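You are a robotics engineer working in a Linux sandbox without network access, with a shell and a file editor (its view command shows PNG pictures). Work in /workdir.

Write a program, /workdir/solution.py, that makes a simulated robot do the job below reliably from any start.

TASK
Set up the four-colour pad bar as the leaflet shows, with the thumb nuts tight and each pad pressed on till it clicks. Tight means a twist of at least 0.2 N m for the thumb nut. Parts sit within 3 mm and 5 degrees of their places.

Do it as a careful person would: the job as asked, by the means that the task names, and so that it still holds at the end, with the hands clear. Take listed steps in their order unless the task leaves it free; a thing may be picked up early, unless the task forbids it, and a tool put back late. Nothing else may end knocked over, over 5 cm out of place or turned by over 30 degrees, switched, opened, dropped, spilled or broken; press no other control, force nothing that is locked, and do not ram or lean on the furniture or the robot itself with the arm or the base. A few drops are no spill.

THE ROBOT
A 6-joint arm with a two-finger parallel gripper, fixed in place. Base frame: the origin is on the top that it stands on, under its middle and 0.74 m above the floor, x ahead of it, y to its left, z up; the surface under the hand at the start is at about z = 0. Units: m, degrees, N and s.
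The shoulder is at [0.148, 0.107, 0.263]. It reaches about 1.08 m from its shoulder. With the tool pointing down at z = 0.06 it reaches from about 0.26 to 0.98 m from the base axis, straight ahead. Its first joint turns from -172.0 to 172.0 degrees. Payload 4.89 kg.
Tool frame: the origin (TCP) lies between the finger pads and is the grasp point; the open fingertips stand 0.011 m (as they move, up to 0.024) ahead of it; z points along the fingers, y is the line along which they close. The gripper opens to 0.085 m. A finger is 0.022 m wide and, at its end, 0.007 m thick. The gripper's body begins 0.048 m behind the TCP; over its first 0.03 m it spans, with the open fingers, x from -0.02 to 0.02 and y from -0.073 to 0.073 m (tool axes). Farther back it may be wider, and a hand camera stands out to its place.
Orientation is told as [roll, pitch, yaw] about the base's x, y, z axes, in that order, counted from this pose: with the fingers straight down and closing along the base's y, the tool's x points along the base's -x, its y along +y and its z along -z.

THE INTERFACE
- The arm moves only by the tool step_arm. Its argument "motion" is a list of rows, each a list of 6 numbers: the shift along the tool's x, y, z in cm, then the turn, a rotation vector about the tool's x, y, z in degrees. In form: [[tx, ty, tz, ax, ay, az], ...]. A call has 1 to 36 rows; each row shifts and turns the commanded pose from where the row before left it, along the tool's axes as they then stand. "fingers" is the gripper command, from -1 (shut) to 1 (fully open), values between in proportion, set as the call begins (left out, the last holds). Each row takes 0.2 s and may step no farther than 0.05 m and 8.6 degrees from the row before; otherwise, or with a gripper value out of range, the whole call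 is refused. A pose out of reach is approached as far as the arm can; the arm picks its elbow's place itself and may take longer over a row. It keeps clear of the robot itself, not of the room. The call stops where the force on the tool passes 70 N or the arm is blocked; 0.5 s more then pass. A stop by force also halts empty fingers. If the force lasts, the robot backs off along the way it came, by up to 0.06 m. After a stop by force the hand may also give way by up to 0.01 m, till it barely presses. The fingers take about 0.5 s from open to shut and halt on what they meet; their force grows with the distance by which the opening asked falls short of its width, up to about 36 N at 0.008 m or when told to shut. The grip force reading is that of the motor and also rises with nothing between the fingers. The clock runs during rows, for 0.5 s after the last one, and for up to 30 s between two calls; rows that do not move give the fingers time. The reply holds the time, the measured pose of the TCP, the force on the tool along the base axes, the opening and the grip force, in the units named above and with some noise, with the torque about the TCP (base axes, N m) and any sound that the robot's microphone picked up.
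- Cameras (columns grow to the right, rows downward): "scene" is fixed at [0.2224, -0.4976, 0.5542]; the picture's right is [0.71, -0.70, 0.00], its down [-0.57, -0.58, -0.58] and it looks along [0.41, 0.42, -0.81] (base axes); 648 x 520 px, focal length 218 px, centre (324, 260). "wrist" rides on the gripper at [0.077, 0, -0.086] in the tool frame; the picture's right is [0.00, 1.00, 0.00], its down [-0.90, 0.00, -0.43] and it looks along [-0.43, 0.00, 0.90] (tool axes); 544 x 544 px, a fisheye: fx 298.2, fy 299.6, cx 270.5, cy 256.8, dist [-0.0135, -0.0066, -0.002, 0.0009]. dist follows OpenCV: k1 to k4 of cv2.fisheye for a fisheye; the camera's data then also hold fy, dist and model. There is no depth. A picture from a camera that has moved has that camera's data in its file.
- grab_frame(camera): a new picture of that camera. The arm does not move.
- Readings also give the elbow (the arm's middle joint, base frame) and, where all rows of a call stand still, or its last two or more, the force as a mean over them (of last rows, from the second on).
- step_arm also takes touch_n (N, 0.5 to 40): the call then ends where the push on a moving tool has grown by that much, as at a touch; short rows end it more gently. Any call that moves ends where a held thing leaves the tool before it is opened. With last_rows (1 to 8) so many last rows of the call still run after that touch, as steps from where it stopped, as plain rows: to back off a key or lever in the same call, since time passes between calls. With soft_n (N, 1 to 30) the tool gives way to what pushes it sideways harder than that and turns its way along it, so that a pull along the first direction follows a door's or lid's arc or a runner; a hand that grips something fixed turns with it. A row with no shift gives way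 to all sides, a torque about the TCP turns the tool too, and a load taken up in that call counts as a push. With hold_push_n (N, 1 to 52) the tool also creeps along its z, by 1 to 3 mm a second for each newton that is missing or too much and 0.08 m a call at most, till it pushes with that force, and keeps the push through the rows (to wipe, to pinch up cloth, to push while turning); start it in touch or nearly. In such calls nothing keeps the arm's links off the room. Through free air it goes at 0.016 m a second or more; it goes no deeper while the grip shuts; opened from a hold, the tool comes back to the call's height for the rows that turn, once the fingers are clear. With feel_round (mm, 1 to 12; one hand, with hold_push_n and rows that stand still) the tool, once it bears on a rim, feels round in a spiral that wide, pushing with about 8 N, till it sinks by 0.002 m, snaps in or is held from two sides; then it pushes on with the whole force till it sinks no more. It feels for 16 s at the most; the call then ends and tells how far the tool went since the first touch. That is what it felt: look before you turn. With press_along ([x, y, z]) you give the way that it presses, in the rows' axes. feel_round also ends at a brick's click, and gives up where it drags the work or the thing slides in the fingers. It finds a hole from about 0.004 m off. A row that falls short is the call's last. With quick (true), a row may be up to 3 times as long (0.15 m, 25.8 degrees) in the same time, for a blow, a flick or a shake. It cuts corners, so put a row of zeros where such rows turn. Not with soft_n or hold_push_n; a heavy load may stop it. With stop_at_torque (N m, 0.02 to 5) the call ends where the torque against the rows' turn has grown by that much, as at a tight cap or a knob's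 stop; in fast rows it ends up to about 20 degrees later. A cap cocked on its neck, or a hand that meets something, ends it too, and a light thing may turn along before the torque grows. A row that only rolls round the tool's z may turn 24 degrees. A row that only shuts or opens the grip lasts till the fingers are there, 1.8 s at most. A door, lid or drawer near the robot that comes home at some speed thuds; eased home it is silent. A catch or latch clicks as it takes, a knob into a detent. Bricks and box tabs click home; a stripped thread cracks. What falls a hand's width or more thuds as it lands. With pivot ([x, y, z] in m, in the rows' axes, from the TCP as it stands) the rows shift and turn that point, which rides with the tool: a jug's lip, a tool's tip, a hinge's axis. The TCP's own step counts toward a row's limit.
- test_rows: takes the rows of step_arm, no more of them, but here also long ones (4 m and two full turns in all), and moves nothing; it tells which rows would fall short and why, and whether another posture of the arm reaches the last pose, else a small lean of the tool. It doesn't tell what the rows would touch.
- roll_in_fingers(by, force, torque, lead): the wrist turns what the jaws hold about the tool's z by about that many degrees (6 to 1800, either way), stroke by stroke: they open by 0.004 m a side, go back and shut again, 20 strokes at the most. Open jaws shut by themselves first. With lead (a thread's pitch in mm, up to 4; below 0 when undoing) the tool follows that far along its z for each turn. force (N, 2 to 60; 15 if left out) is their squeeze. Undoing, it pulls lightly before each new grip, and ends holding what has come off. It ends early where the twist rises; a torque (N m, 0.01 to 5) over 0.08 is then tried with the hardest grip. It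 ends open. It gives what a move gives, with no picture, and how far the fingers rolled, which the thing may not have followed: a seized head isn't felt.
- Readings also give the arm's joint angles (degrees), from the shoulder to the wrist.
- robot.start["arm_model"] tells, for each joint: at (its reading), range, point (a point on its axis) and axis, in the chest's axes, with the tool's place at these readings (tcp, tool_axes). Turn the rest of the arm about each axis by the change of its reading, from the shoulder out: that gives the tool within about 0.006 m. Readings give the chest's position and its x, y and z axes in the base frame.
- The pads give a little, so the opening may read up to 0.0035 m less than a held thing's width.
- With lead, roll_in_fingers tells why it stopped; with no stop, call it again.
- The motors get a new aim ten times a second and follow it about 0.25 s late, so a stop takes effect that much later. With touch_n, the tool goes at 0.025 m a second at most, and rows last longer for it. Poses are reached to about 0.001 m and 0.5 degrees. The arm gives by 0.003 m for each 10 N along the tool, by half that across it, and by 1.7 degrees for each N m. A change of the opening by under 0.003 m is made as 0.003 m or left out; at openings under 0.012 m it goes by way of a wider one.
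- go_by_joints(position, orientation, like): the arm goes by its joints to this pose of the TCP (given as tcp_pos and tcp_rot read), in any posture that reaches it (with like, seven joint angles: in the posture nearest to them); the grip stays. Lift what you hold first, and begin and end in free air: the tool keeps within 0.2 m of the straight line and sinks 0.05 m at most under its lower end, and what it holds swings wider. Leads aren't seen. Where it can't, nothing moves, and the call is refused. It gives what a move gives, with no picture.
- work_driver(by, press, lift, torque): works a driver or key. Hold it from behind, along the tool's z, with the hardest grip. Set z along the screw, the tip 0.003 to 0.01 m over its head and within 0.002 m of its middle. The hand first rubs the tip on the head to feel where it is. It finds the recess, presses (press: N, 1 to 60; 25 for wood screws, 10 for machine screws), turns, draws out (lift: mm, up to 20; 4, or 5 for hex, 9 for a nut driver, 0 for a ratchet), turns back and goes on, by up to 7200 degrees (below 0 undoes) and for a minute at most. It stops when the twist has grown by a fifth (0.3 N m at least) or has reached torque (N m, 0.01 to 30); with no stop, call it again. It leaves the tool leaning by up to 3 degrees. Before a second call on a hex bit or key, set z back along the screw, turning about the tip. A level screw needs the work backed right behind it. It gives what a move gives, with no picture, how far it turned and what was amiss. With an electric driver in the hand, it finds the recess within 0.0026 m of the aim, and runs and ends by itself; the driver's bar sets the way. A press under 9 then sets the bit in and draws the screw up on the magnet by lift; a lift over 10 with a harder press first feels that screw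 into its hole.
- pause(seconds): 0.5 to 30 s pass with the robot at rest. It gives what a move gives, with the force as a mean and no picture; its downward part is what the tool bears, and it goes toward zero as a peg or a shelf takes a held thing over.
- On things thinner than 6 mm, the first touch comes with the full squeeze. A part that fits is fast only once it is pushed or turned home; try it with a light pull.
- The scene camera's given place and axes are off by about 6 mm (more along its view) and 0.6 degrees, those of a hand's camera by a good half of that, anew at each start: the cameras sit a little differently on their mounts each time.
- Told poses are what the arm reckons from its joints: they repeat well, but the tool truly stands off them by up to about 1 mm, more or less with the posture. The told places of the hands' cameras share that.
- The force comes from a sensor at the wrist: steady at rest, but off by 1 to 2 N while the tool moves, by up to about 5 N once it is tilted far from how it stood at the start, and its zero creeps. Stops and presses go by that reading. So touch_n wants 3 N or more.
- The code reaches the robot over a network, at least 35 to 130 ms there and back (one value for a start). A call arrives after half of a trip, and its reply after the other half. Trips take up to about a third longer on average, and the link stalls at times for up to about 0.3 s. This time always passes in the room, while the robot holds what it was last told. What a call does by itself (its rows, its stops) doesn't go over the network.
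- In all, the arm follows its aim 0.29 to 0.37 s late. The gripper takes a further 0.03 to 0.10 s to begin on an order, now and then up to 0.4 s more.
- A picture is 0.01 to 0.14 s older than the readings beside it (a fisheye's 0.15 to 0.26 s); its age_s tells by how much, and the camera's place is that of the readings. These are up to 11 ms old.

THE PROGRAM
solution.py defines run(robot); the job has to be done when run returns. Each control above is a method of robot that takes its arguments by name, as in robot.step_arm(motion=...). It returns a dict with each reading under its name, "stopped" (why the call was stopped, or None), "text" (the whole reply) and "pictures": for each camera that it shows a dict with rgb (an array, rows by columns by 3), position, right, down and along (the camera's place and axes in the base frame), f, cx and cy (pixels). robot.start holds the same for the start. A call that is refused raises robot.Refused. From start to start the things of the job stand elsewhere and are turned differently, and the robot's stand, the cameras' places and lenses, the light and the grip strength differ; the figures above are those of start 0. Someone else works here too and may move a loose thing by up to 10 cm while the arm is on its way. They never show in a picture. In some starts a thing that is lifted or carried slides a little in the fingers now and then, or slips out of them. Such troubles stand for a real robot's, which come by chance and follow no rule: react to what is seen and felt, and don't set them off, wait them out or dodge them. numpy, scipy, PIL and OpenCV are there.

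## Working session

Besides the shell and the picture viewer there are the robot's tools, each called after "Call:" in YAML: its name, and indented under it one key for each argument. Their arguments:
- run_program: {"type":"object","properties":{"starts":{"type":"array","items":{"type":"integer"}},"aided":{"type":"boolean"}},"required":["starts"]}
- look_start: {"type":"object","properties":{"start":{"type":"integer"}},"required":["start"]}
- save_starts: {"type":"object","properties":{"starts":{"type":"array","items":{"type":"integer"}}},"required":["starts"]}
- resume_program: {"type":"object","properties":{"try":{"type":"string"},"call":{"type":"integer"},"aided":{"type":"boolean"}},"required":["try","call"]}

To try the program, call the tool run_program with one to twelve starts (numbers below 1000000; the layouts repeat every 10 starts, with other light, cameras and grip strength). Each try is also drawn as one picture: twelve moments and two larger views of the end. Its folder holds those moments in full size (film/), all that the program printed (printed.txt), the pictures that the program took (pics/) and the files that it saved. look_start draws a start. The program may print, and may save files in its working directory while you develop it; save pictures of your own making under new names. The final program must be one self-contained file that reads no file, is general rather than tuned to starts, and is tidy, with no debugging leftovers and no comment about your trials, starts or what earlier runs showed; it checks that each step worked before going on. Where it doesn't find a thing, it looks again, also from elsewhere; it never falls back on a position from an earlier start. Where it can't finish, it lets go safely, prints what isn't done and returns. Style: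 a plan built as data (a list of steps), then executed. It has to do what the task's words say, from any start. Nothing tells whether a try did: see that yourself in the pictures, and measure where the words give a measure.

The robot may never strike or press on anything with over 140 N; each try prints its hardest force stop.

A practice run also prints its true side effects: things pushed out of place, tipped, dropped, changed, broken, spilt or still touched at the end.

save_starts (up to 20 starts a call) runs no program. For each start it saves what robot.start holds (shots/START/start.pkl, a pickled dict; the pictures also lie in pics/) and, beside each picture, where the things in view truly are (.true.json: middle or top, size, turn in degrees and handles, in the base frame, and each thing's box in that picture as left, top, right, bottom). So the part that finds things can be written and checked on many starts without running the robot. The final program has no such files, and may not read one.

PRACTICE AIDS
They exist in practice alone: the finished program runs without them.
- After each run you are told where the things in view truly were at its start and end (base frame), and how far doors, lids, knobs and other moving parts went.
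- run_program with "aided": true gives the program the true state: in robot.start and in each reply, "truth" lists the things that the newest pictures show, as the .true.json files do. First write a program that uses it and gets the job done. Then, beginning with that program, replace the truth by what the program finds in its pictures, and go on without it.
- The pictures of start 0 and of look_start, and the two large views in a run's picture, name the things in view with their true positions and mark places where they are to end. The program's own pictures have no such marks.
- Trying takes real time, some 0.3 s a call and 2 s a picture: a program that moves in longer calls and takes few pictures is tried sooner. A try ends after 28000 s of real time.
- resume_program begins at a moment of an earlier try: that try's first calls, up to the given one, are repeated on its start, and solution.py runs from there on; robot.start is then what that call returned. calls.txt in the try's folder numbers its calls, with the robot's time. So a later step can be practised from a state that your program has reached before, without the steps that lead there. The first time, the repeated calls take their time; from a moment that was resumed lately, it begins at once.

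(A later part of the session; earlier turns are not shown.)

```bash
cd /workdir && ls && wc -l src/*.py && cat src/a_geometry.py src/b_shapes.py
```

```text
R.pkl
bars.pkl
bars2.pkl
build.sh
cal.pkl
core.py
data.py
dv.py
e1.py
e2.py
geo.py
lib0.py
montage.py
pics
pr.sh
runs
shots
solution.py
src
st.py
start0
t1.py
t2.py
t3.py
t4.py
t5.py
t6.py
t7.py
t8.py
t9.py
v
   74 src/a_geometry.py
  124 src/b_shapes.py
  128 src/c_view.py
  125 src/d_fit.py
  170 src/e_find.py
  199 src/f_arm.py
  153 src/g_bench.py
  145 src/h_handle.py
   20 src/x_debug.py
    0 src/z_run.py
 1138 total
"""Sets up the four-colour pad bar: spacers, holders, thumb nuts and pads, in the leaflet's order.

Units are metres, degrees and newtons. Poses are 4 x 4 matrices in the base frame.
"""
from collections import namedtuple
from functools import cached_property, lru_cache
from itertools import chain, islice, product

import cv2
import numpy as np
from scipy.spatial import ConvexHull
from scipy.spatial.transform import Rotation

# ---------------------------------------------------------------- poses

UP = np.array([0.0, 0.0, 1.0])
inv = np.linalg.inv
norm = np.linalg.norm


def shift(x=0.0, y=0.0, z=0.0):
    pose = np.eye(4)
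    pose[:3, 3] = x, y, z
    return pose


def turn(x=0.0, y=0.0, z=0.0):
    """The turn by a rotation vector."""
    pose = np.eye(4)
    pose[:3, :3] = Rotation.from_rotvec([x, y, z], degrees=True).as_matrix()
    return pose


def apply(pose, points):
    return np.asarray(points, float) @ pose[:3, :3].T + pose[:3, 3]


def apply_each(poses, points):
    return points @ poses[:, :3, :3].transpose(0, 2, 1) + poses[:, None, :3, 3]


def placed(pose, position):
    """The same orientation at another position."""
    pose = pose.copy()
    pose[:3, 3] = position
    return pose


def turn_between(a, b):
    """The rotation vector from a to b, in a's axes."""
    return Rotation.from_matrix(a[:3, :3].T @ b[:3, :3]).as_rotvec(degrees=True)


def heading(vector):
    return np.degrees(np.arctan2(vector[1], vector[0]))


def toward(angle):
    return np.array([np.cos(np.radians(angle)), np.sin(np.radians(angle)), 0.0])


def wrap(angle):
    return (angle + 180) % 360 - 180


def apart(a, b):
    """The level distance between two points."""
    return norm(np.asarray(a)[:2] - np.asarray(b)[:2])


def lean(pose):
    """The angle between a part's own z and the vertical."""
    return np.degrees(np.arccos(np.clip(pose[2, 2], -1, 1)))


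# ---------------------------------------------------------------- the things of the job

COLOURS = ("green", "red", "blue", "yellow")  # the leaflet's order, from the left with the studs in front
SPACER_HEIGHT = {"green": 0.008, "red": 0.020, "blue": 0.012, "yellow": 0.016}
PLATE_LENGTH, PLATE_WIDTH, HOLDER_HEIGHT = 0.093, 0.042, 0.010
STUD_X, PIN_X, PEG_X = 0.0325, 0.0085, -0.0235  # along a plate, from its middle
PEG_HEIGHT, NUT_HEIGHT, NUT_COLLAR = 0.008, 0.013, 0.003
NUT_WIDTH, PAD_RADIUS, PAD_FOOT = 0.026, 0.022, 0.012
BAR_TOP, BAR_FLANGE, STATION_PITCH = 0.024, 0.006, 0.082
STUD_OVER_HOLDER, PIN_OVER_SPACER = 0.015, 0.007
THREAD_MM = 1.25
PAD_PROFILE = {  # (radius, height) of the silicone
    "green": ((0.0216, 0.012), (0.0203, 0.0312), (0.0099, 0.0502), (0.002, 0.056)),
    "red": ((0.0215, 0.012), (0.0202, 0.026), (0.0181, 0.0365), (0.003, 0.044)),
    "blue": ((0.0215, 0.012), (0.0205, 0.028), (0.0132, 0.045), (0.003, 0.052)),
    "yellow": ((0.0215, 0.012), (0.0205, 0.0262), (0.0157, 0.0406), (0.002, 0.048)),
}


def box(length, width, low, high, x=0.0, y=0.0):
    return np.array([[x + i * length / 2, y + j * width / 2, z]
                     for z in (low, high) for i, j in ((1, 1), (-1, 1), (-1, -1), (1, -1))])


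def ring(radius, z, x=0.0, y=0.0, n=32):
    angles = np.arange(n) * 2 * np.pi / n
    return np.stack([x + radius * np.cos(angles), y + radius * np.sin(angles), np.full(n, z)], 1)


def lathe(profile, x=0.0, y=0.0, n=32):
    return np.vstack([ring(radius, z, x, y, n) for radius, z in profile])


def rod(radius, low, high, x=0.0, y=0.0, n=32):
    return lathe(((radius, low), (radius, high)), x, y, n)


def surface(solid, spacing):
    """Points along the edges and across the faces of a convex solid."""
    pairs = {tuple(sorted(pair)) for a, b, c in ConvexHull(solid).simplices for pair in ((a, b), (b, c), (a, c))}
    return np.vstack([np.linspace(solid[a], solid[b], int(norm(solid[a] - solid[b]) / spacing) + 2) for a, b in pairs])


class Shape:
    """A thing in its own frame, whose origin lies under its middle.

    solids are convex, and the first has the thing's colour. outlines pairs the solids whose outline a picture
    shows with their colours. rims are the edges of upward faces and holes the rims of holes, both anticlockwise.
    """

    def __init__(self, kind, solids, colour="steel", outlines=None, rims=(), holes=()):
        self.kind, self.solids, self.colour, self.rims, self.holes = kind, solids, colour, rims, holes
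        self.body, self.corners = solids[0], np.vstack(solids)
        self.outlines = [(self.body, colour)] if outlines is None else outlines
        self.planes = [np.unique(ConvexHull(solid).equations.round(9), axis=0) for solid in solids]
        self.height = self.body[:, 2].max()
        self.width = NUT_WIDTH if kind == "nut" else np.ptp(self.corners[:, 1])
        self.middle = np.array([0, 0, self.height / 2])
        self.radius = norm(self.corners - self.middle, axis=1).max()
        self.is_plate = kind in ("spacer", "holder")
        self.name = f"{colour} {kind}" if kind in ("spacer", "pad") else kind

    @cached_property
    def skin(self):
        return np.vstack([surface(solid, 0.008) for solid in self.solids]) if self.is_plate else self.corners


def plate(kind, colour, height, *extras):
    body = box(PLATE_LENGTH, PLATE_WIDTH, 0, height)
    return Shape(kind, [body, *extras], colour, rims=[body[4:]], holes=[ring(0.0043, height, STUD_X), ring(0.0033, height, PIN_X)])


def pad(colour):
    silicone, foot = lathe(PAD_PROFILE[colour], n=24), rod(PAD_RADIUS, 0, PAD_FOOT)
    return Shape("pad", [silicone, foot], colour, [(silicone, colour), (foot, "metal")])


def station_frame(colour):
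    """Where a station's spacer lies, in the bar's frame (x to the right, y to the back)."""
    return shift((COLOURS.index(colour) - 1.5) * STATION_PITCH, 0, BAR_TOP) @ turn(z=-90)


def uprights(colour):
    """A station's stud and pin, in the station's frame."""
    height = SPACER_HEIGHT[colour]
    return [rod(0.004, 0, height + HOLDER_HEIGHT + STUD_OVER_HOLDER, STUD_X, n=24), rod(0.003, 0, height + PIN_OVER_SPACER, PIN_X, n=24)]


BAR_BLOCKS = [box(0.370, 0.109, 0, BAR_FLANGE), box(0.322, 0.093, BAR_FLANGE, BAR_TOP)]
BAR_UPRIGHTS = [apply(station_frame(colour), solid) for colour in COLOURS for solid in uprights(colour)]
BAR = Shape("bar", BAR_BLOCKS + BAR_UPRIGHTS, outlines=[], rims=[block[4:] for block in BAR_BLOCKS])
BAR_TIPS = np.array([solid[solid[:, 2] == solid[:, 2].max()].mean(0) for solid in BAR_UPRIGHTS])
STUDS = Shape("studs", BAR_BLOCKS, outlines=[(solid, "upright") for solid in BAR_UPRIGHTS])
SPACERS = {colour: plate("spacer", colour, height) for colour, height in SPACER_HEIGHT.items()}
HOLDER = plate("holder", "steel", HOLDER_HEIGHT, rod(0.006, HOLDER_HEIGHT, HOLDER_HEIGHT + PEG_HEIGHT, PEG_X, n=12))
NUT_DISC = rod(0.0124, NUT_COLLAR, NUT_HEIGHT)
NUT = Shape("nut", [NUT_DISC, rod(0.008, 0, NUT_COLLAR, n=12)], "brass", rims=[ring(0.0122, NUT_HEIGHT)], holes=[ring(0.0042, NUT_HEIGHT)])
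PADS = {colour: pad(colour) for colour in COLOURS}
KIT = {**dict.fromkeys([*SPACERS.values(), *PADS.values()], 1), NUT: 4, HOLDER: 4}
LEAFLET_FACE = apply(turn(x=-28), box(0.42, 0.002, 0, 0.32))
LEAFLET = Shape("leaflet", [np.vstack([LEAFLET_FACE, LEAFLET_FACE[4:] * [1, 1, 0]])])
PEDESTAL = Shape("pedestal", [box(0.42, 0.34, 0, 0.07, -0.1, -0.04), rod(0.085, 0, 0.35, 0.06, n=12)])


class Thing:
    """A shape at a pose."""

    def __init__(self, shape, pose):
        self.shape, self.pose = shape, pose

    @property
    def middle(self):
        return apply(self.pose, self.shape.middle)

    @property
    def corners(self):
        return apply(self.pose, self.shape.corners)

    def distance(self, points, far=0.05):
        """A lower bound of the distance of the nearest point from the thing, below zero inside it."""
        local = apply(inv(self.pose), points)
        local = local[norm(local - self.shape.middle, axis=1) < self.shape.radius + far]
        return min((local @ p[:, :3].T + p[:, 3]).max(1).min(initial=far) for p in self.shape.planes)
```

```bash
cd /workdir && cat src/c_view.py src/d_fit.py
```

```text
# ---------------------------------------------------------------- pictures

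CAMERA_MOUNT = shift(0.077, 0, -0.086) @ turn(y=-25.52) @ turn(z=90)  # as told, in the tool frame
LENS_RADIUS = 315  # pixels; the fisheye is dark farther out


def tip_reach(gap):
    """How far the fingertips stand ahead of the TCP."""
    return np.interp(gap, (0, 0.026, 0.042, 0.05, 0.06, 0.085), (0.0242, 0.024, 0.0225, 0.0213, 0.019, 0.0112))


def hand_solids(gap):
    """The fingers, their links and the palm as convex solids in the tool frame."""
    tip, inner = tip_reach(gap), gap / 2

    def section(half, near, far, z):
        return [[x, y, z] for x in (-half, half) for y in (near, far)]

    finger = section(0.011, inner, inner + 0.007, tip) + section(0.011, inner, inner + 0.008, tip - 0.02)
    root = finger[4:] + section(0.014, inner, inner + 0.016, tip - 0.038)
    link = (root[4:] + section(0.014, inner, inner + 0.032, tip - 0.048)
            + section(0.02, 0.01, 0.069, -0.075))
    solids = [np.array(solid) * [1, side, 1] for solid in (finger, root, link) for side in (-1, 1)]
    return solids + [box(0.075, 0.085, -0.085, -0.064)]


def tint(rgb):
    """Red against green and green against blue, which shade leaves alone, and the brightness."""
    logs = np.log(rgb + 6.0)
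    return np.stack([logs[..., 0] - logs[..., 1], logs[..., 1] - logs[..., 2], logs[..., 1]], -1)


def sample(image, pixels):
    pixels = pixels.astype(np.float32)
    flat = pixels.reshape(len(pixels), -1, 2)
    values = cv2.remap(image, flat[..., 0], flat[..., 1], cv2.INTER_LINEAR)
    return values.reshape(pixels.shape[:-1] + image.shape[2:])


class View:
    """A picture, sorted into colours, with the camera that took it."""

    def __init__(self, picture, mount=None, gap=0.085):
        self.rgb = picture["rgb"].astype(np.float32)
        self.focal = np.array([picture["f"], picture.get("fy", picture["f"])])
        self.centre = np.array([picture["cx"], picture["cy"]])
        self.dist = picture.get("dist")
        axes = np.array([picture["right"], picture["down"], picture["along"]]).T
        self.pose = shift(*picture["position"])
        self.pose[:3, :3] = Rotation.from_matrix(axes).as_matrix()
        self.open = np.full(self.rgb.shape[:2], mount is None, np.uint8)
        if mount is not None:
            self.tool = self.pose @ inv(CAMERA_MOUNT)
            self.pose = self.tool @ mount
            cv2.circle(self.open, tuple(int(c) for c in self.centre), LENS_RADIUS, 1, -1)
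            for solid in hand_solids(gap):
                self.open &= 1 - self.mask(apply(self.tool, solid), 3)
        self.sort_colours()

    def sort_colours(self):
        tints = tint(cv2.GaussianBlur(self.rgb, (0, 0), 0.9))
        some = tints[::3, ::3][self.open[::3, ::3] > 0]
        beige = some[(some[:, 1] > 0.1) & (some[:, 1] < 0.35) & (some[:, 0] > -0.02) & (some[:, 0] < 0.16) & (some[:, 2] > 4.2)]
        table = np.median(beige, 0) if len(beige) > 100 else np.array([0.07, 0.2, 5.0])
        red, warm, light = np.moveaxis(tints - table, -1, 0)
        self.light = light.astype(np.float32)
        yellow = (red > -0.16) & (red < 0.3) & (warm > 0.14)
        self.colours = {name: mask.astype(np.float32) for name, mask in {
            "table": (abs(red) < 0.06) & (warm > -0.09) & (warm < 0.12) & (light > -1.3),
            "steel": (red > -0.2) & (red < 0.03) & (warm > -0.38) & (warm < -0.09) & (light > -1.2),
            "green": (red < -0.16) & (warm > 0.08),
            "red": (red > 0.17) & (warm < 0.15),
            "blue": (red < -0.14) & (warm < -0.34),
            "yellow": yellow,
            "brass": yellow | (tints[..., 2] > np.log(250)) & (red < 0.01) & (light > 0.05),  # it glares white
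        }.items()}

    @property
    def eye(self):
        return self.pose[:3, 3]

    def project(self, points, pose=None):
        pose = self.pose if pose is None else pose
        local = (np.asarray(points) - pose[:3, 3]) @ pose[:3, :3]
        if self.dist is None:
            return self.centre + self.focal * local[..., :2] / np.maximum(local[..., 2:], 1e-3)
        off_axis = norm(local[..., :2], axis=-1, keepdims=True) + 1e-12
        angle = np.minimum(np.arctan2(off_axis, local[..., 2:]), 1.5)
        bent = angle * np.polyval([*self.dist[::-1], 1], angle ** 2)
        return self.centre + self.focal * local[..., :2] * bent / off_axis

    def silhouette(self, solid):
        """The corners of a convex solid's outline, anticlockwise as seen."""
        rays = solid - self.eye
        along = rays.mean(0)
        across = np.cross(along, [0.31, 0.95, 0.02])
        flat = rays @ np.array([across, np.cross(across, along) / norm(along)]).T / np.maximum(rays @ along, 1e-6)[:, None]
        return solid[cv2.convexHull((1000 * flat).astype(np.float32), returnPoints=False)[:, 0]]

    def mask(self, solid, grow=0):
        """The pixels that a convex solid covers."""
        outline = np.round(8 * self.project(along_loop(self.silhouette(solid), 0.008)[0])).astype(np.int32)
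        mask = cv2.fillPoly(np.zeros(self.rgb.shape[:2], np.uint8), [outline], 1, shift=3)
        if grow:
            cv2.polylines(mask, [outline], True, int(grow > 0), 2 * abs(grow), shift=3)
        return mask

    def without(self, things):
        """The pixels that neither the hand nor these things cover."""
        free = self.open.copy()
        for thing in things:
            for solid in thing.shape.solids:
                free &= 1 - self.mask(apply(thing.pose, solid), 1)
        return free


def along_loop(corners, spacing):
    """Points along a closed polygon and its direction at each."""
    sides = np.roll(corners, -1, 0) - corners
    lengths = norm(sides, axis=1) + 1e-12
    ends = np.cumsum(lengths)
    count = int(np.clip(ends[-1] / spacing, 16, 240))
    at = (np.arange(count) + 0.5) * ends[-1] / count
    side = np.searchsorted(ends, at)
    ways = sides[side] / lengths[side, None]
    return corners[side] + ways * (at - ends[side] + lengths[side])[:, None], ways


# ---------------------------------------------------------------- fitting a shape to pictures

ON_TABLE = (0.01, 0.01, 0, 0, 0, 10)  # how free a pose is along and about x, y and z
Edges = namedtuple("Edges", "points normals pixels weights")


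def model_edges(view, thing):
    """Points on the edges that a camera sees of a thing, in its frame: (points, directions, inner colour, weight)."""
    shape, to_own = thing.shape, inv(thing.pose)
    eye = apply(to_own, view.eye)
    spacing = max(3 * norm(eye) / view.focal[0], 0.0008)
    groups = []
    for solid, colour in shape.outlines:
        corners = apply(to_own, view.silhouette(apply(thing.pose, solid)))
        points, ways = along_loop(corners, spacing / 2 if colour == "upright" else spacing)
        keep = np.ones(len(points), bool)
        if colour == "upright":
            keep = points[:, 2] < solid[:, 2].max() - 0.004
        elif shape.kind == "holder":  # its sides mirror the table
            keep = points[:, 2] > shape.height - 1e-5
        groups.append((points[keep], ways[keep], colour, 0.5 if colour == "metal" else 1.0))
    for rim in shape.rims:
        points, ways = along_loop(rim, spacing)
        side_shows = np.sum(np.cross(ways, UP) * (eye - points), 1) > 0
        if eye[2] > rim[0, 2]:
            groups.append((points[side_shows], ways[side_shows], None, 0.5))
            if not shape.outlines:
                groups.append((points[~side_shows], ways[~side_shows], None, 1.0))
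    groups += [(*along_loop(hole, spacing / 2), None, 1.0) for hole in shape.holes if eye[2] > hole[0, 2]]
    return [group for group in groups if len(group[0])]


def hidden(eye, points, shape):
    """Which points a shape's solids hide from the eye, all in the shape's frame."""
    result = np.zeros(len(points), bool)
    for planes in shape.planes:
        start = points @ planes[:, :3].T + planes[:, 3] + 0.0002
        rate = (eye - points) @ planes[:, :3].T + 1e-12
        crossing = -start / rate
        enters = np.where(rate < 0, crossing, 0).max(1)
        result |= np.maximum(enters, 0) < np.where(rate > 0, crossing, 1).min(1)
    return result


def match_edges(view, thing, reach, free):
    """Looks across each model edge, up to reach pixels either way, for the edge in the picture."""
    found = [(np.zeros((0, 3)), np.zeros((0, 2)), np.zeros((0, 2)), np.zeros(0))]
    offsets = np.arange(-2 * reach - 4, 2 * reach + 5) / 2
    for points, ways, colour, weight in model_edges(view, thing):
        pixels = view.project(apply(thing.pose, points))
        tangents = view.project(apply(thing.pose, points + 1e-4 * ways)) - pixels
        tangents /= norm(tangents, axis=1, keepdims=True) + 1e-12
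        normals = tangents[:, ::-1] * [-1, 1]
        lines = pixels[:, None] + normals[:, None] * offsets[:, None]
        profile = sum(sample(view.rgb, lines + tangents[:, None] * step) for step in (-1, 0, 1)) / 3
        slope = norm(profile[:, 6:-2] - profile[:, 2:-6], axis=2) / 2
        score = slope * np.exp(-0.5 * (offsets[4:-4] / reach) ** 2)
        if colour in view.colours:
            inside = sample(view.colours[colour], lines)
            score *= 0.1 + np.clip(inside[:, :-8] - inside[:, 8:], 0, 1)
        elif colour:  # bright steel is full of reflections, so the edge is the one with even ground outside it
            light = sample(view.light, lines)
            score *= np.exp(-4 * abs(light[:, 8:] - np.median(light[:, -4:], axis=1, keepdims=True)))
        peaks = np.pad((slope[:, 1:-1] >= slope[:, :-2]) & (slope[:, 1:-1] > slope[:, 2:]), ((0, 0), (1, 1)))
        best = np.clip(np.argmax(score * peaks, 1), 1, slope.shape[1] - 2)
        rows = np.arange(len(points))
        before, at, after = (slope[rows, best + k] for k in (-1, 0, 1))
        offset = offsets[4 + best] + 0.25 * (before - after) / np.minimum(before - 2 * at + after, -1e-6)
        strength = weight * np.clip((score * peaks)[rows, best] / 12, 0, 1)
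        keep = (strength > 0.15 * weight) & (sample(free, lines).min(1) > 0)
        keep &= ~hidden(apply(inv(thing.pose), view.eye), points, thing.shape)
        found.append([x[keep] for x in (points, normals, pixels + normals * offset[:, None], strength)])
    return Edges(*(np.concatenate(column) for column in zip(*found)))


def nudge(pose, change, axes=np.eye(4)):
    """A pose shifted and turned about its own origin, along and about the given axes."""
    frame = placed(axes, pose[:3, 3])
    return frame @ shift(*change[:3]) @ turn(*change[3:]) @ inv(frame) @ pose


def fit_all(views, things, freedom=ON_TABLE, reaches=(6, 3, 2), axes=np.eye(4), others=(), mount_freedom=(0,) * 6):
    """Moves things, and if allowed the camera on its mount, till the models' edges lie on those seen.

    Returns the moved things and for each the share of its edge points that found their edge.
    """
    things = [Thing(thing.shape, thing.pose) for thing in things]
    scale = np.concatenate([*[freedom] * len(things), mount_freedom])
    frees = [view.without(others) for view in views]
    total = np.zeros(len(scale))

    def levers(points, pull, frame):
        return np.hstack([pull @ frame[:3, :3], np.radians(np.cross(points - frame[:3, 3], pull)) @ frame[:3, :3]])

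    for reach in reaches:
        matches = [(view, k, match_edges(view, thing, reach, free))
                   for view, free in zip(views, frees) for k, thing in enumerate(things)]
        for _ in range(4):
            normal, gradient, hits = np.eye(len(scale)), -total, [[] for _ in things]
            for view, k, edges in matches:
                points = apply(things[k].pose, edges.points)
                across = np.sum(edges.normals * (view.project(points + 1e-5 * np.eye(4, 3)[:, None]) - edges.pixels), 2)
                miss, pull = across[3], (across[:3] - across[3]).T / 1e-5
                rows = np.zeros((len(miss), len(scale)))
                rows[:, 6 * k:6 * k + 6] = levers(points, pull, placed(axes, things[k].pose[:3, 3]))
                rows[:, -6:] = -levers(points, pull, view.pose)
                rows *= scale
                weighted = rows.T * edges.weights / (1 + (4 * miss / reach) ** 2)
                normal, gradient = normal + weighted @ rows, gradient - weighted @ miss
                hits[k].extend(abs(miss) < 1)
            step = np.linalg.solve(normal, gradient)
            total += step
            *changes, camera = (step * scale).reshape(-1, 6)
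            for thing, change in zip(things, changes):
                thing.pose = nudge(thing.pose, change, axes)
            for view in views:
                view.pose = nudge(view.pose, camera, view.pose)
    return things, [np.sum(h) / max(len(h), 12) for h in hits]


def fit(views, thing, **options):
    things, support = fit_all(views, [thing], **options)
    return things[0], support[0]
```

```bash
cd /workdir && cat src/e_find.py src/f_arm.py
```

```text
# ---------------------------------------------------------------- finding things in pictures

LYING_LEAN, LYING_AXIS = 97.0, 0.0233  # a pad on its side: its lean and the height of its foot's middle


def grid(middle, half, cell, z=0.0):
    steps = np.arange(-half, half, cell)
    return np.stack([*np.meshgrid(middle[0] + steps, middle[1] + steps), np.full((len(steps),) * 2, z)], -1)


def stencil(length, width, angle, cell, border):
    """Weights that reward a filled rectangle (a disc, if there is no length) in empty surroundings."""
    half = int((np.hypot(length, width) / 2 + border) / cell) + 2
    x, y = np.meshgrid(*[np.arange(-half, half + 1) * cell] * 2)
    c, s, _ = toward(angle)
    outside = np.maximum(abs(c * x + s * y) - length / 2, abs(c * y - s * x) - width / 2) if length else np.hypot(x, y) - width / 2
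    inner, outer = outside < 0, (outside > border / 3) & (outside < border)
    return (inner / inner.sum() - outer / outer.sum()).astype(np.float32)


def best_places(evidence, places, length, width, border, least, most):
    """The poses at which a stencil fits the evidence best."""
    cell = places[0, 1, 0] - places[0, 0, 0]
    if evidence.sum() * cell ** 2 < 0.3 * width * max(length, width):
        return []
    angles = np.arange(0, 180, min(10, 1.5 / length)) if length else [0]
    scores = np.array([cv2.filter2D(evidence, -1, stencil(length, width, a, cell, border)) for a in angles])
    best, poses = scores.max(0), []
    while len(poses) < most and best.max() > least:
        row, column = np.unravel_index(best.argmax(), best.shape)
        poses.append(shift(*places[row, column, :2]) @ turn(z=angles[scores[:, row, column].argmax()]))
        cv2.circle(best, (int(column), int(row)), int(0.9 * width / cell), 0, -1)
    return poses


def darkness(view, points, around):
    """How much darker the picture is at some points than at others."""
    spots, ground = (sample(view.light, view.project(p)) for p in (points, around))
    return np.median(ground) - spots.mean()


def hole_contrast(view, thing):
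    """How dark a thing's holes are against the face around them."""
    values = []
    for hole in thing.shape.holes:
        middle = hole.mean(0)
        inside, around = (apply(thing.pose, middle + k * (hole - middle)) for k in (0.5, 1.9))
        values.append(darkness(view, inside, around))
    return np.mean(values)


def in_sight(view, thing, free):
    """The share of a thing, with a margin around it, that a picture shows."""
    reach = thing.corners - thing.middle
    return sample(free, view.project(thing.corners + 0.005 * reach / norm(reach, axis=1, keepdims=True))).mean()


def coloured_part(view, thing, grow=0):
    """The pixels that should have a thing's own colour."""
    shape = thing.shape
    mask = view.mask(apply(thing.pose, shape.body[4:] if shape.kind == "holder" else shape.body), grow)
    if shape.kind == "pad" and apply(inv(thing.pose), view.eye)[2] < PAD_FOOT:
        mask &= 1 - view.mask(apply(thing.pose, shape.solids[1]), -grow)
    for hole in shape.holes:
        mask &= 1 - view.mask(apply(thing.pose, hole), -grow)
    return mask


def likeness(view, thing, free):
    """How well a picture bears a thing out, up to 1: its colour should fill its outline and end there."""
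    colour = view.colours[thing.shape.colour]
    inside = (coloured_part(view, thing, -1) & free) > 0
    around = (view.mask(thing.corners, 5) > view.mask(thing.corners, 2)) & (free > 0)
    if inside.sum() < 20 or around.sum() < 20:
        return 0.0
    return colour[inside].mean() - colour[around].mean()


def find_bar(view):
    """The bar as a single picture shows it, or None."""
    places = grid(view.eye + view.pose[:3, 2] * 0.4 * view.eye[2], 0.7, 0.004, 0.012)
    evidence = 0.5 + 0.5 * (view.colours["steel"] - view.colours["table"]) * view.open
    for pose in best_places(sample(evidence, view.project(places)), places, 0.37, 0.109, 0.03, 0.45, 3):
        bar, _ = fit([view], Thing(BAR, pose), reaches=(8, 4, 2))
        if in_sight(view, bar, view.open) > 0.6 and likeness(view, bar, view.open) > 0.55:
            return bar
    return None


def facing_front(views, bar):
    """The bar, turned and shifted so that its studs lie on the dark marks of their feet, and how dark those are."""
    feet = [(station_frame(colour), x) for colour in COLOURS for x in (STUD_X, PIN_X)]
    poses = np.array([bar.pose @ turn(z=end) @ shift(x, y) for end in (0, 180)
                      for x in np.arange(-0.03, 0.03, 0.002) for y in np.arange(-0.01, 0.01, 0.002)])
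    marks = np.zeros(len(poses))
    for sign, radius in ((-1, 0.002), (1, 0.010)):
        points = np.vstack([apply(frame, ring(radius, 0.003, x, n=8)) for frame, x in feet])
        marks += sign * np.mean([sample(view.light, view.project(apply_each(poses, points))).mean(1) for view in views], 0)
    return Thing(BAR, poses[marks.argmax()]), marks.max()


def find_leaflet(views, bar):
    """The leaflet on its stand behind the bar, or None."""
    foot = np.stack(np.meshgrid(np.linspace(-0.2, 0.2, 9), 0, (0.012, 0.03)), -1).reshape(-1, 3)
    sides = np.stack(np.meshgrid((-1, 1), 0, np.linspace(0.02, 0.2, 6)), -1).reshape(-1, 3)
    paper = apply(turn(x=-28), np.vstack([foot, sides * [0.2, 1, 1]]))
    beside = np.vstack([apply(turn(x=90), foot), apply(turn(x=-28), sides * [0.225, 1, 1])])
    turns = [turn(z=angle) for angle in range(-21, 22, 3)]
    poses = np.array([bar.pose @ shift(x, y) @ turned for x in np.arange(-0.3, 0.3, 0.015)
                      for y in np.arange(0.09, 0.3, 0.012) for turned in turns])
    score = np.zeros(len(poses))
    for sign, points in ((1, paper), (-1, beside)):
        places = apply_each(poses, points)
        score += sign * np.mean([sample(view.colours["steel"] * view.open, view.project(places)).mean(1) for view in views], 0)
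    return Thing(LEAFLET, poses[score.argmax()]) if score.max() > 0.2 else None


def lying(shape, middle, direction):
    """The pose of a pad that lies on its side with its tip in a direction."""
    pose = turn(z=direction) @ turn(y=LYING_LEAN)
    foot = middle - pose[:3, 2] * (shape.height + PAD_FOOT) * 0.45
    return placed(pose, [foot[0], foot[1], LYING_AXIS])


def settle(view, shape, pose, free):
    """The best fit of a shape near a rough pose: which end of a plate has the holes, how a pad lies."""
    thing, support = fit([view], Thing(shape, pose))
    if shape.is_plate:
        ends = [thing, Thing(shape, thing.pose @ turn(z=180))]
        return fit([view], max(ends, key=lambda end: hole_contrast(view, end)), reaches=(3, 2))[0]
    if shape.kind == "pad":
        if support > 0.75 and likeness(view, thing, free) > 0.97:
            return thing
        tries = [Thing(shape, lying(shape, pose[:3, 3], angle)) for angle in range(0, 360, 20)]
        tries.sort(key=lambda t: -likeness(view, t, free))
        fits = [fit([view], t, freedom=(0.01, 0.01, 0, 0, 0, 30), reaches=(8, 4, 2)) for t in tries[:3]]
        return max([(thing, support + 0.05)] + fits, key=lambda pair: likeness(view, pair[0], free) + 0.5 * pair[1])[0]
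    return thing


def sightings(view, shape, known):
    """Whatever in a picture might be a loose part of this shape, other than the known things."""
    free = view.without(known)
    middle = view.eye + view.pose[:3, 2] * 0.4 * view.eye[2]
    places = grid(middle, min(0.4, 1.2 * view.eye[2]), 0.003 if shape.is_plate else 0.002,
                  shape.height * (0.55 if shape.kind == "pad" else 1))
    evidence = sample(view.colours[shape.colour] * free, view.project(places))
    size = (PLATE_LENGTH if shape.is_plate else 0, 0.04 if shape.kind == "pad" else shape.width)
    for pose in best_places(evidence, places, *size, 0.012, 0.45, 7 if shape in (HOLDER, NUT) else 3):
        part = settle(view, shape, pose, free)
        holed = not shape.holes or hole_contrast(view, part) > 0.1
        if holed and in_sight(view, part, view.open) > 0.85 and likeness(view, part, free) > 0.8:
            yield part


def find_parts(views, wanted, known):
    """Loose parts that the pictures agree on, other than the known things; wanted tells how many of each shape."""
    parts = []
    for shape, count in wanted.items():
        for view in views:
            if sum(part.shape is shape for part in parts) >= count:
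                break
            for part in sightings(view, shape, known + parts):
                witnesses = [other for other in views if in_sight(other, part, other.open) > 0.85]
                part, _ = fit(witnesses, part, reaches=(4, 2))
                alone = all(other.distance([part.middle]) > 0.004 for other in known + parts)
                if alone and np.median([likeness(other, part, other.open) for other in witnesses]) > 0.75:
                    parts.append(part)
    return parts


# ---------------------------------------------------------------- the arm

SHOULDER = np.array([0.06, 0.0, 0.263])
SIDE_OFFSET, KNUCKLE_OFFSET, WRIST_BACK = 0.134, 0.100, 0.242
MOST_STRETCH, MOST_SPIN, LEAST_RADIUS = 0.803, 166.0, 0.27
FULL_OPENING = 0.085
STILL = [0.0] * 6
Posture = namedtuple("Posture", "spin stretch radius wrist knuckle side")


class Setback(Exception):
    """Something did not go as it should, so that the step has to be tried afresh."""


def pointing_down(position, facing):
    """The tool's pose with the fingers straight down and the camera toward a heading."""
    return shift(*position) @ turn(z=facing) @ turn(x=180)


def raised(pose, height):
    return shift(z=height) @ pose


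def unspun(position, along):
    """The tool's pose with the last joint at zero, and the direction of the elbow's axis."""
    wrist = position - WRIST_BACK * along - SHOULDER
    side = toward(heading(wrist) + 90 - np.degrees(np.arcsin(min(SIDE_OFFSET / norm(wrist[:2]), 1))))
    inward = np.cross(side, along)
    inward /= norm(inward)
    pose = shift(*position)
    pose[:3, :3] = np.array([inward, np.cross(along, inward), along]).T
    return pose, side


def posture(tool):
    """How the arm stands when the tool is at a pose."""
    zero, side = unspun(tool[:3, 3], tool[:3, 2])
    wrist, knuckle = apply(zero, [[0, 0, -WRIST_BACK], [KNUCKLE_OFFSET, 0, -WRIST_BACK]])
    spin = heading(zero[:3, :3].T @ tool[:3, 0])
    return Posture(spin, norm(knuckle - SIDE_OFFSET * side - SHOULDER), apart(wrist, SHOULDER), wrist, knuckle, side)


def in_reach(tool):
    stand = posture(tool)
    return abs(stand.spin) < MOST_SPIN and stand.stretch < MOST_STRETCH and stand.radius > LEAST_RADIUS


def within_reach(tool):
    """The nearest pose that the arm reaches, along the line from its base and about the tool's axis."""
    outward = toward(heading(tool[:3, 3] - SHOULDER))
    for _ in range(100):
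        stand = posture(tool)
        if stand.radius > LEAST_RADIUS + 0.04 and stand.stretch < MOST_STRETCH - 0.005:
            break
        tool = shift(*outward * (0.01 if stand.radius < 0.5 else -0.01)) @ tool
    return tool @ turn(z=np.clip(stand.spin, 2 - MOST_SPIN, MOST_SPIN - 2) - stand.spin)


def way(start, goal, step=0.035, swing=7.0):
    """Poses from start to goal, evenly and gently, round the arm's base and without winding up its last joint."""
    spins = posture(start).spin, posture(goal).spin
    rotation = turn_between(start, goal)
    direct = abs(spins[1] - spins[0]) < 45 and norm(rotation) < 45
    keep_off = min(apart(start[:3, 3], SHOULDER), apart(goal[:3, 3], SHOULDER), 0.4)

    def pose_at(share):
        position = (1 - share) * start[:3, 3] + share * goal[:3, 3]
        position += toward(heading(position - SHOULDER)) * max(keep_off - apart(position, SHOULDER), 0)
        if direct:
            return placed(start @ turn(*rotation * share), position)
        along = (1 - share) * start[:3, 2] + share * goal[:3, 2]
        return unspun(position, along / norm(along))[0] @ turn(z=(1 - share) * spins[0] + share * spins[1])

    shares = np.linspace(0, 1, 2 if apart(start[:3, 3], goal[:3, 3]) < 0.03 and direct else 25)
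    poses = [pose_at(share) for share in shares]
    efforts = [max(norm(a[:3, 3] - b[:3, 3]) / step, norm(turn_between(a, b)) / swing) + 1e-9 for a, b in zip(poses, poses[1:])]
    count = int(np.ceil(sum(efforts)))
    paces = np.cumsum([0.5] + [1.0] * (count - 1) + [0.5] if count > 1 else [1.0])
    return [pose_at(share) for share in np.interp(paces * sum(efforts) / paces[-1], np.cumsum([0] + efforts), shares)]


def rows_along(start, poses):
    return [[*(100 * (inv(a) @ b)[:3, 3]).tolist(), *turn_between(a, b).tolist()] for a, b in zip([start] + poses, poses)]


class Arm:
    """The robot's controls in terms of poses."""

    def __init__(self, robot):
        self.robot, self.heard = robot, ""
        self.take(robot.start)
        self.pose = self.reading

    def take(self, reply):
        """Notes a reply's readings and gives the reason for which the call stopped, if it did."""
        self.reply, self.gap = reply, reply["finger_gap"]
        self.reading = shift(*reply["tcp_pos"])
        self.reading[:3, :3] = Rotation.from_euler("xyz", reply["tcp_rot"], degrees=True).as_matrix()
        self.reading = self.reading @ turn(y=180)
        self.force = np.array(reply.get("mean force", reply["wrist_force"]))
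        self.heard += " ".join(line for line in reply["text"].splitlines() if line.startswith("heard"))
        return reply.get("stopped")

    def follow(self, poses, **options):
        """Runs through poses, in as many calls as it takes, and tells why it stopped, if it did.

        The pose that was asked is kept, being finer than the readings, unless these gainsay it.
        """
        rows, stop = rows_along(self.pose, poses) + [STILL] * 2, None
        for first in range(0, len(rows), 36):
            stop = self.take(self.robot.step_arm(motion=rows[first:first + 36], **options))
            trace(self, options)
            if stop:
                break
        asked = poses[-1] if poses else self.pose
        if stop or "hold_push_n" in options:
            asked = raised(asked, self.reading[2, 3] - asked[2, 3])
        agrees = norm((asked - self.reading)[:3, 3]) < 0.0015 and norm(turn_between(asked, self.reading)) < 0.8
        note("agree", (self.reading - asked)[:3, 3] * 1000, turn_between(asked, self.reading)) if not agrees else None
        self.pose = asked if agrees and "feel_round" not in options else self.reading
        return stop

    def go(self, *goals, **options):
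        """Moves freely through some poses."""
        poses = [self.pose]
        for goal in goals:
            poses += way(poses[-1], goal)
        stop = self.follow(poses[1:], **options)
        miss = norm((self.pose - goals[-1])[:3, 3])
        if stop or miss > 0.01:
            raise Setback(f"a move fell short by {miss:.3f} m ({stop})")
        if miss > 0.001:
            self.follow(way(self.pose, goals[-1]))

    def feel_down(self, height, force, step=0.004):
        """Lowers the tool by a height unless it meets something first; tells how much of the height is left."""
        goal = raised(self.pose, -height)
        self.follow(way(self.pose, goal, step), touch_n=force)
        return self.pose[2, 3] - goal[2, 3]

    def press(self, force, poses, **options):
        """Runs through poses while the tool pushes downward."""
        return self.follow(poses, hold_push_n=force, press_along=(-self.pose[2, :3]).tolist(), **options)

    def fingers(self, opening):
        self.follow([self.pose], fingers=finger_command(opening))

    def roll(self, **options):
        stop = self.take(self.robot.roll_in_fingers(**options))
        trace(self, {})
        self.pose = self.reading
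        return stop

    def can_go(self, *goals):
        """Whether the arm gets through some poses without meeting the robot or the end of a joint."""
        poses = [self.pose]
        for goal in goals:
            poses += way(poses[-1], goal, 0.15, 40)
        return "would fall short" not in self.robot.test_rows(motion=rows_along(self.pose, poses[1:][-36:]))

    def view(self, mount):
        """A picture from the hand, whose camera also tells the tool's pose finely."""
        view = View(self.robot.grab_frame(camera="wrist")["pictures"]["wrist"], mount, self.gap)
        self.drift = (view.tool - self.pose)[:3, 3] * 1000, turn_between(self.pose, view.tool)
        self.pose = view.tool
        return view


def finger_command(opening):
    return float(np.clip(2 * opening / FULL_OPENING - 1, -1, 1))


@lru_cache
def hand_model(millimetres):
    """For an opening: points on the fingers and on the rest of the hand, and the whole as a shape."""
    solids = hand_solids(millimetres / 1000) + [box(0.075, 0.06, -0.13, -0.07, 0.0675), rod(0.046, -0.19, -0.08, n=8)]
    fingers = np.vstack([surface(solid, 0.004) for solid in solids[:2]])
    return fingers, np.vstack([surface(solid, 0.015) for solid in solids[2:]]), Shape("hand", solids)


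def clearance(tool, opening, things, load=None):
    """How near the hand, the wrist and a load (a thing in the tool's frame) come to some things and the table."""
    fingers, rest, hand = hand_model(round(1000 * opening))
    stand = posture(tool)
    joints = np.array([stand.wrist, stand.knuckle, stand.knuckle + 0.03 * stand.side, stand.knuckle - SIDE_OFFSET * stand.side])
    rest = apply(tool, rest)
    points = np.vstack([apply(tool, fingers), rest])
    if load:
        points = np.vstack([points, apply(tool @ load.pose, load.shape.skin)])
    gaps = [0.05, rest[:, 2].min() - 0.003, joints[:, 2].min() - 0.07]
    for thing in things:
        if apart(thing.middle, tool[:3, 3]) < thing.shape.radius + 0.15 + 0.3 * norm(tool[:2, 2]):
            gaps.append(thing.distance(points))
        gaps.append(thing.distance(joints, 0.12) - 0.07)
        if thing.shape is BAR:
            gaps.append(Thing(hand, tool).distance(apply(thing.pose, BAR_TIPS)) - 0.004)
    return min(gaps)
```

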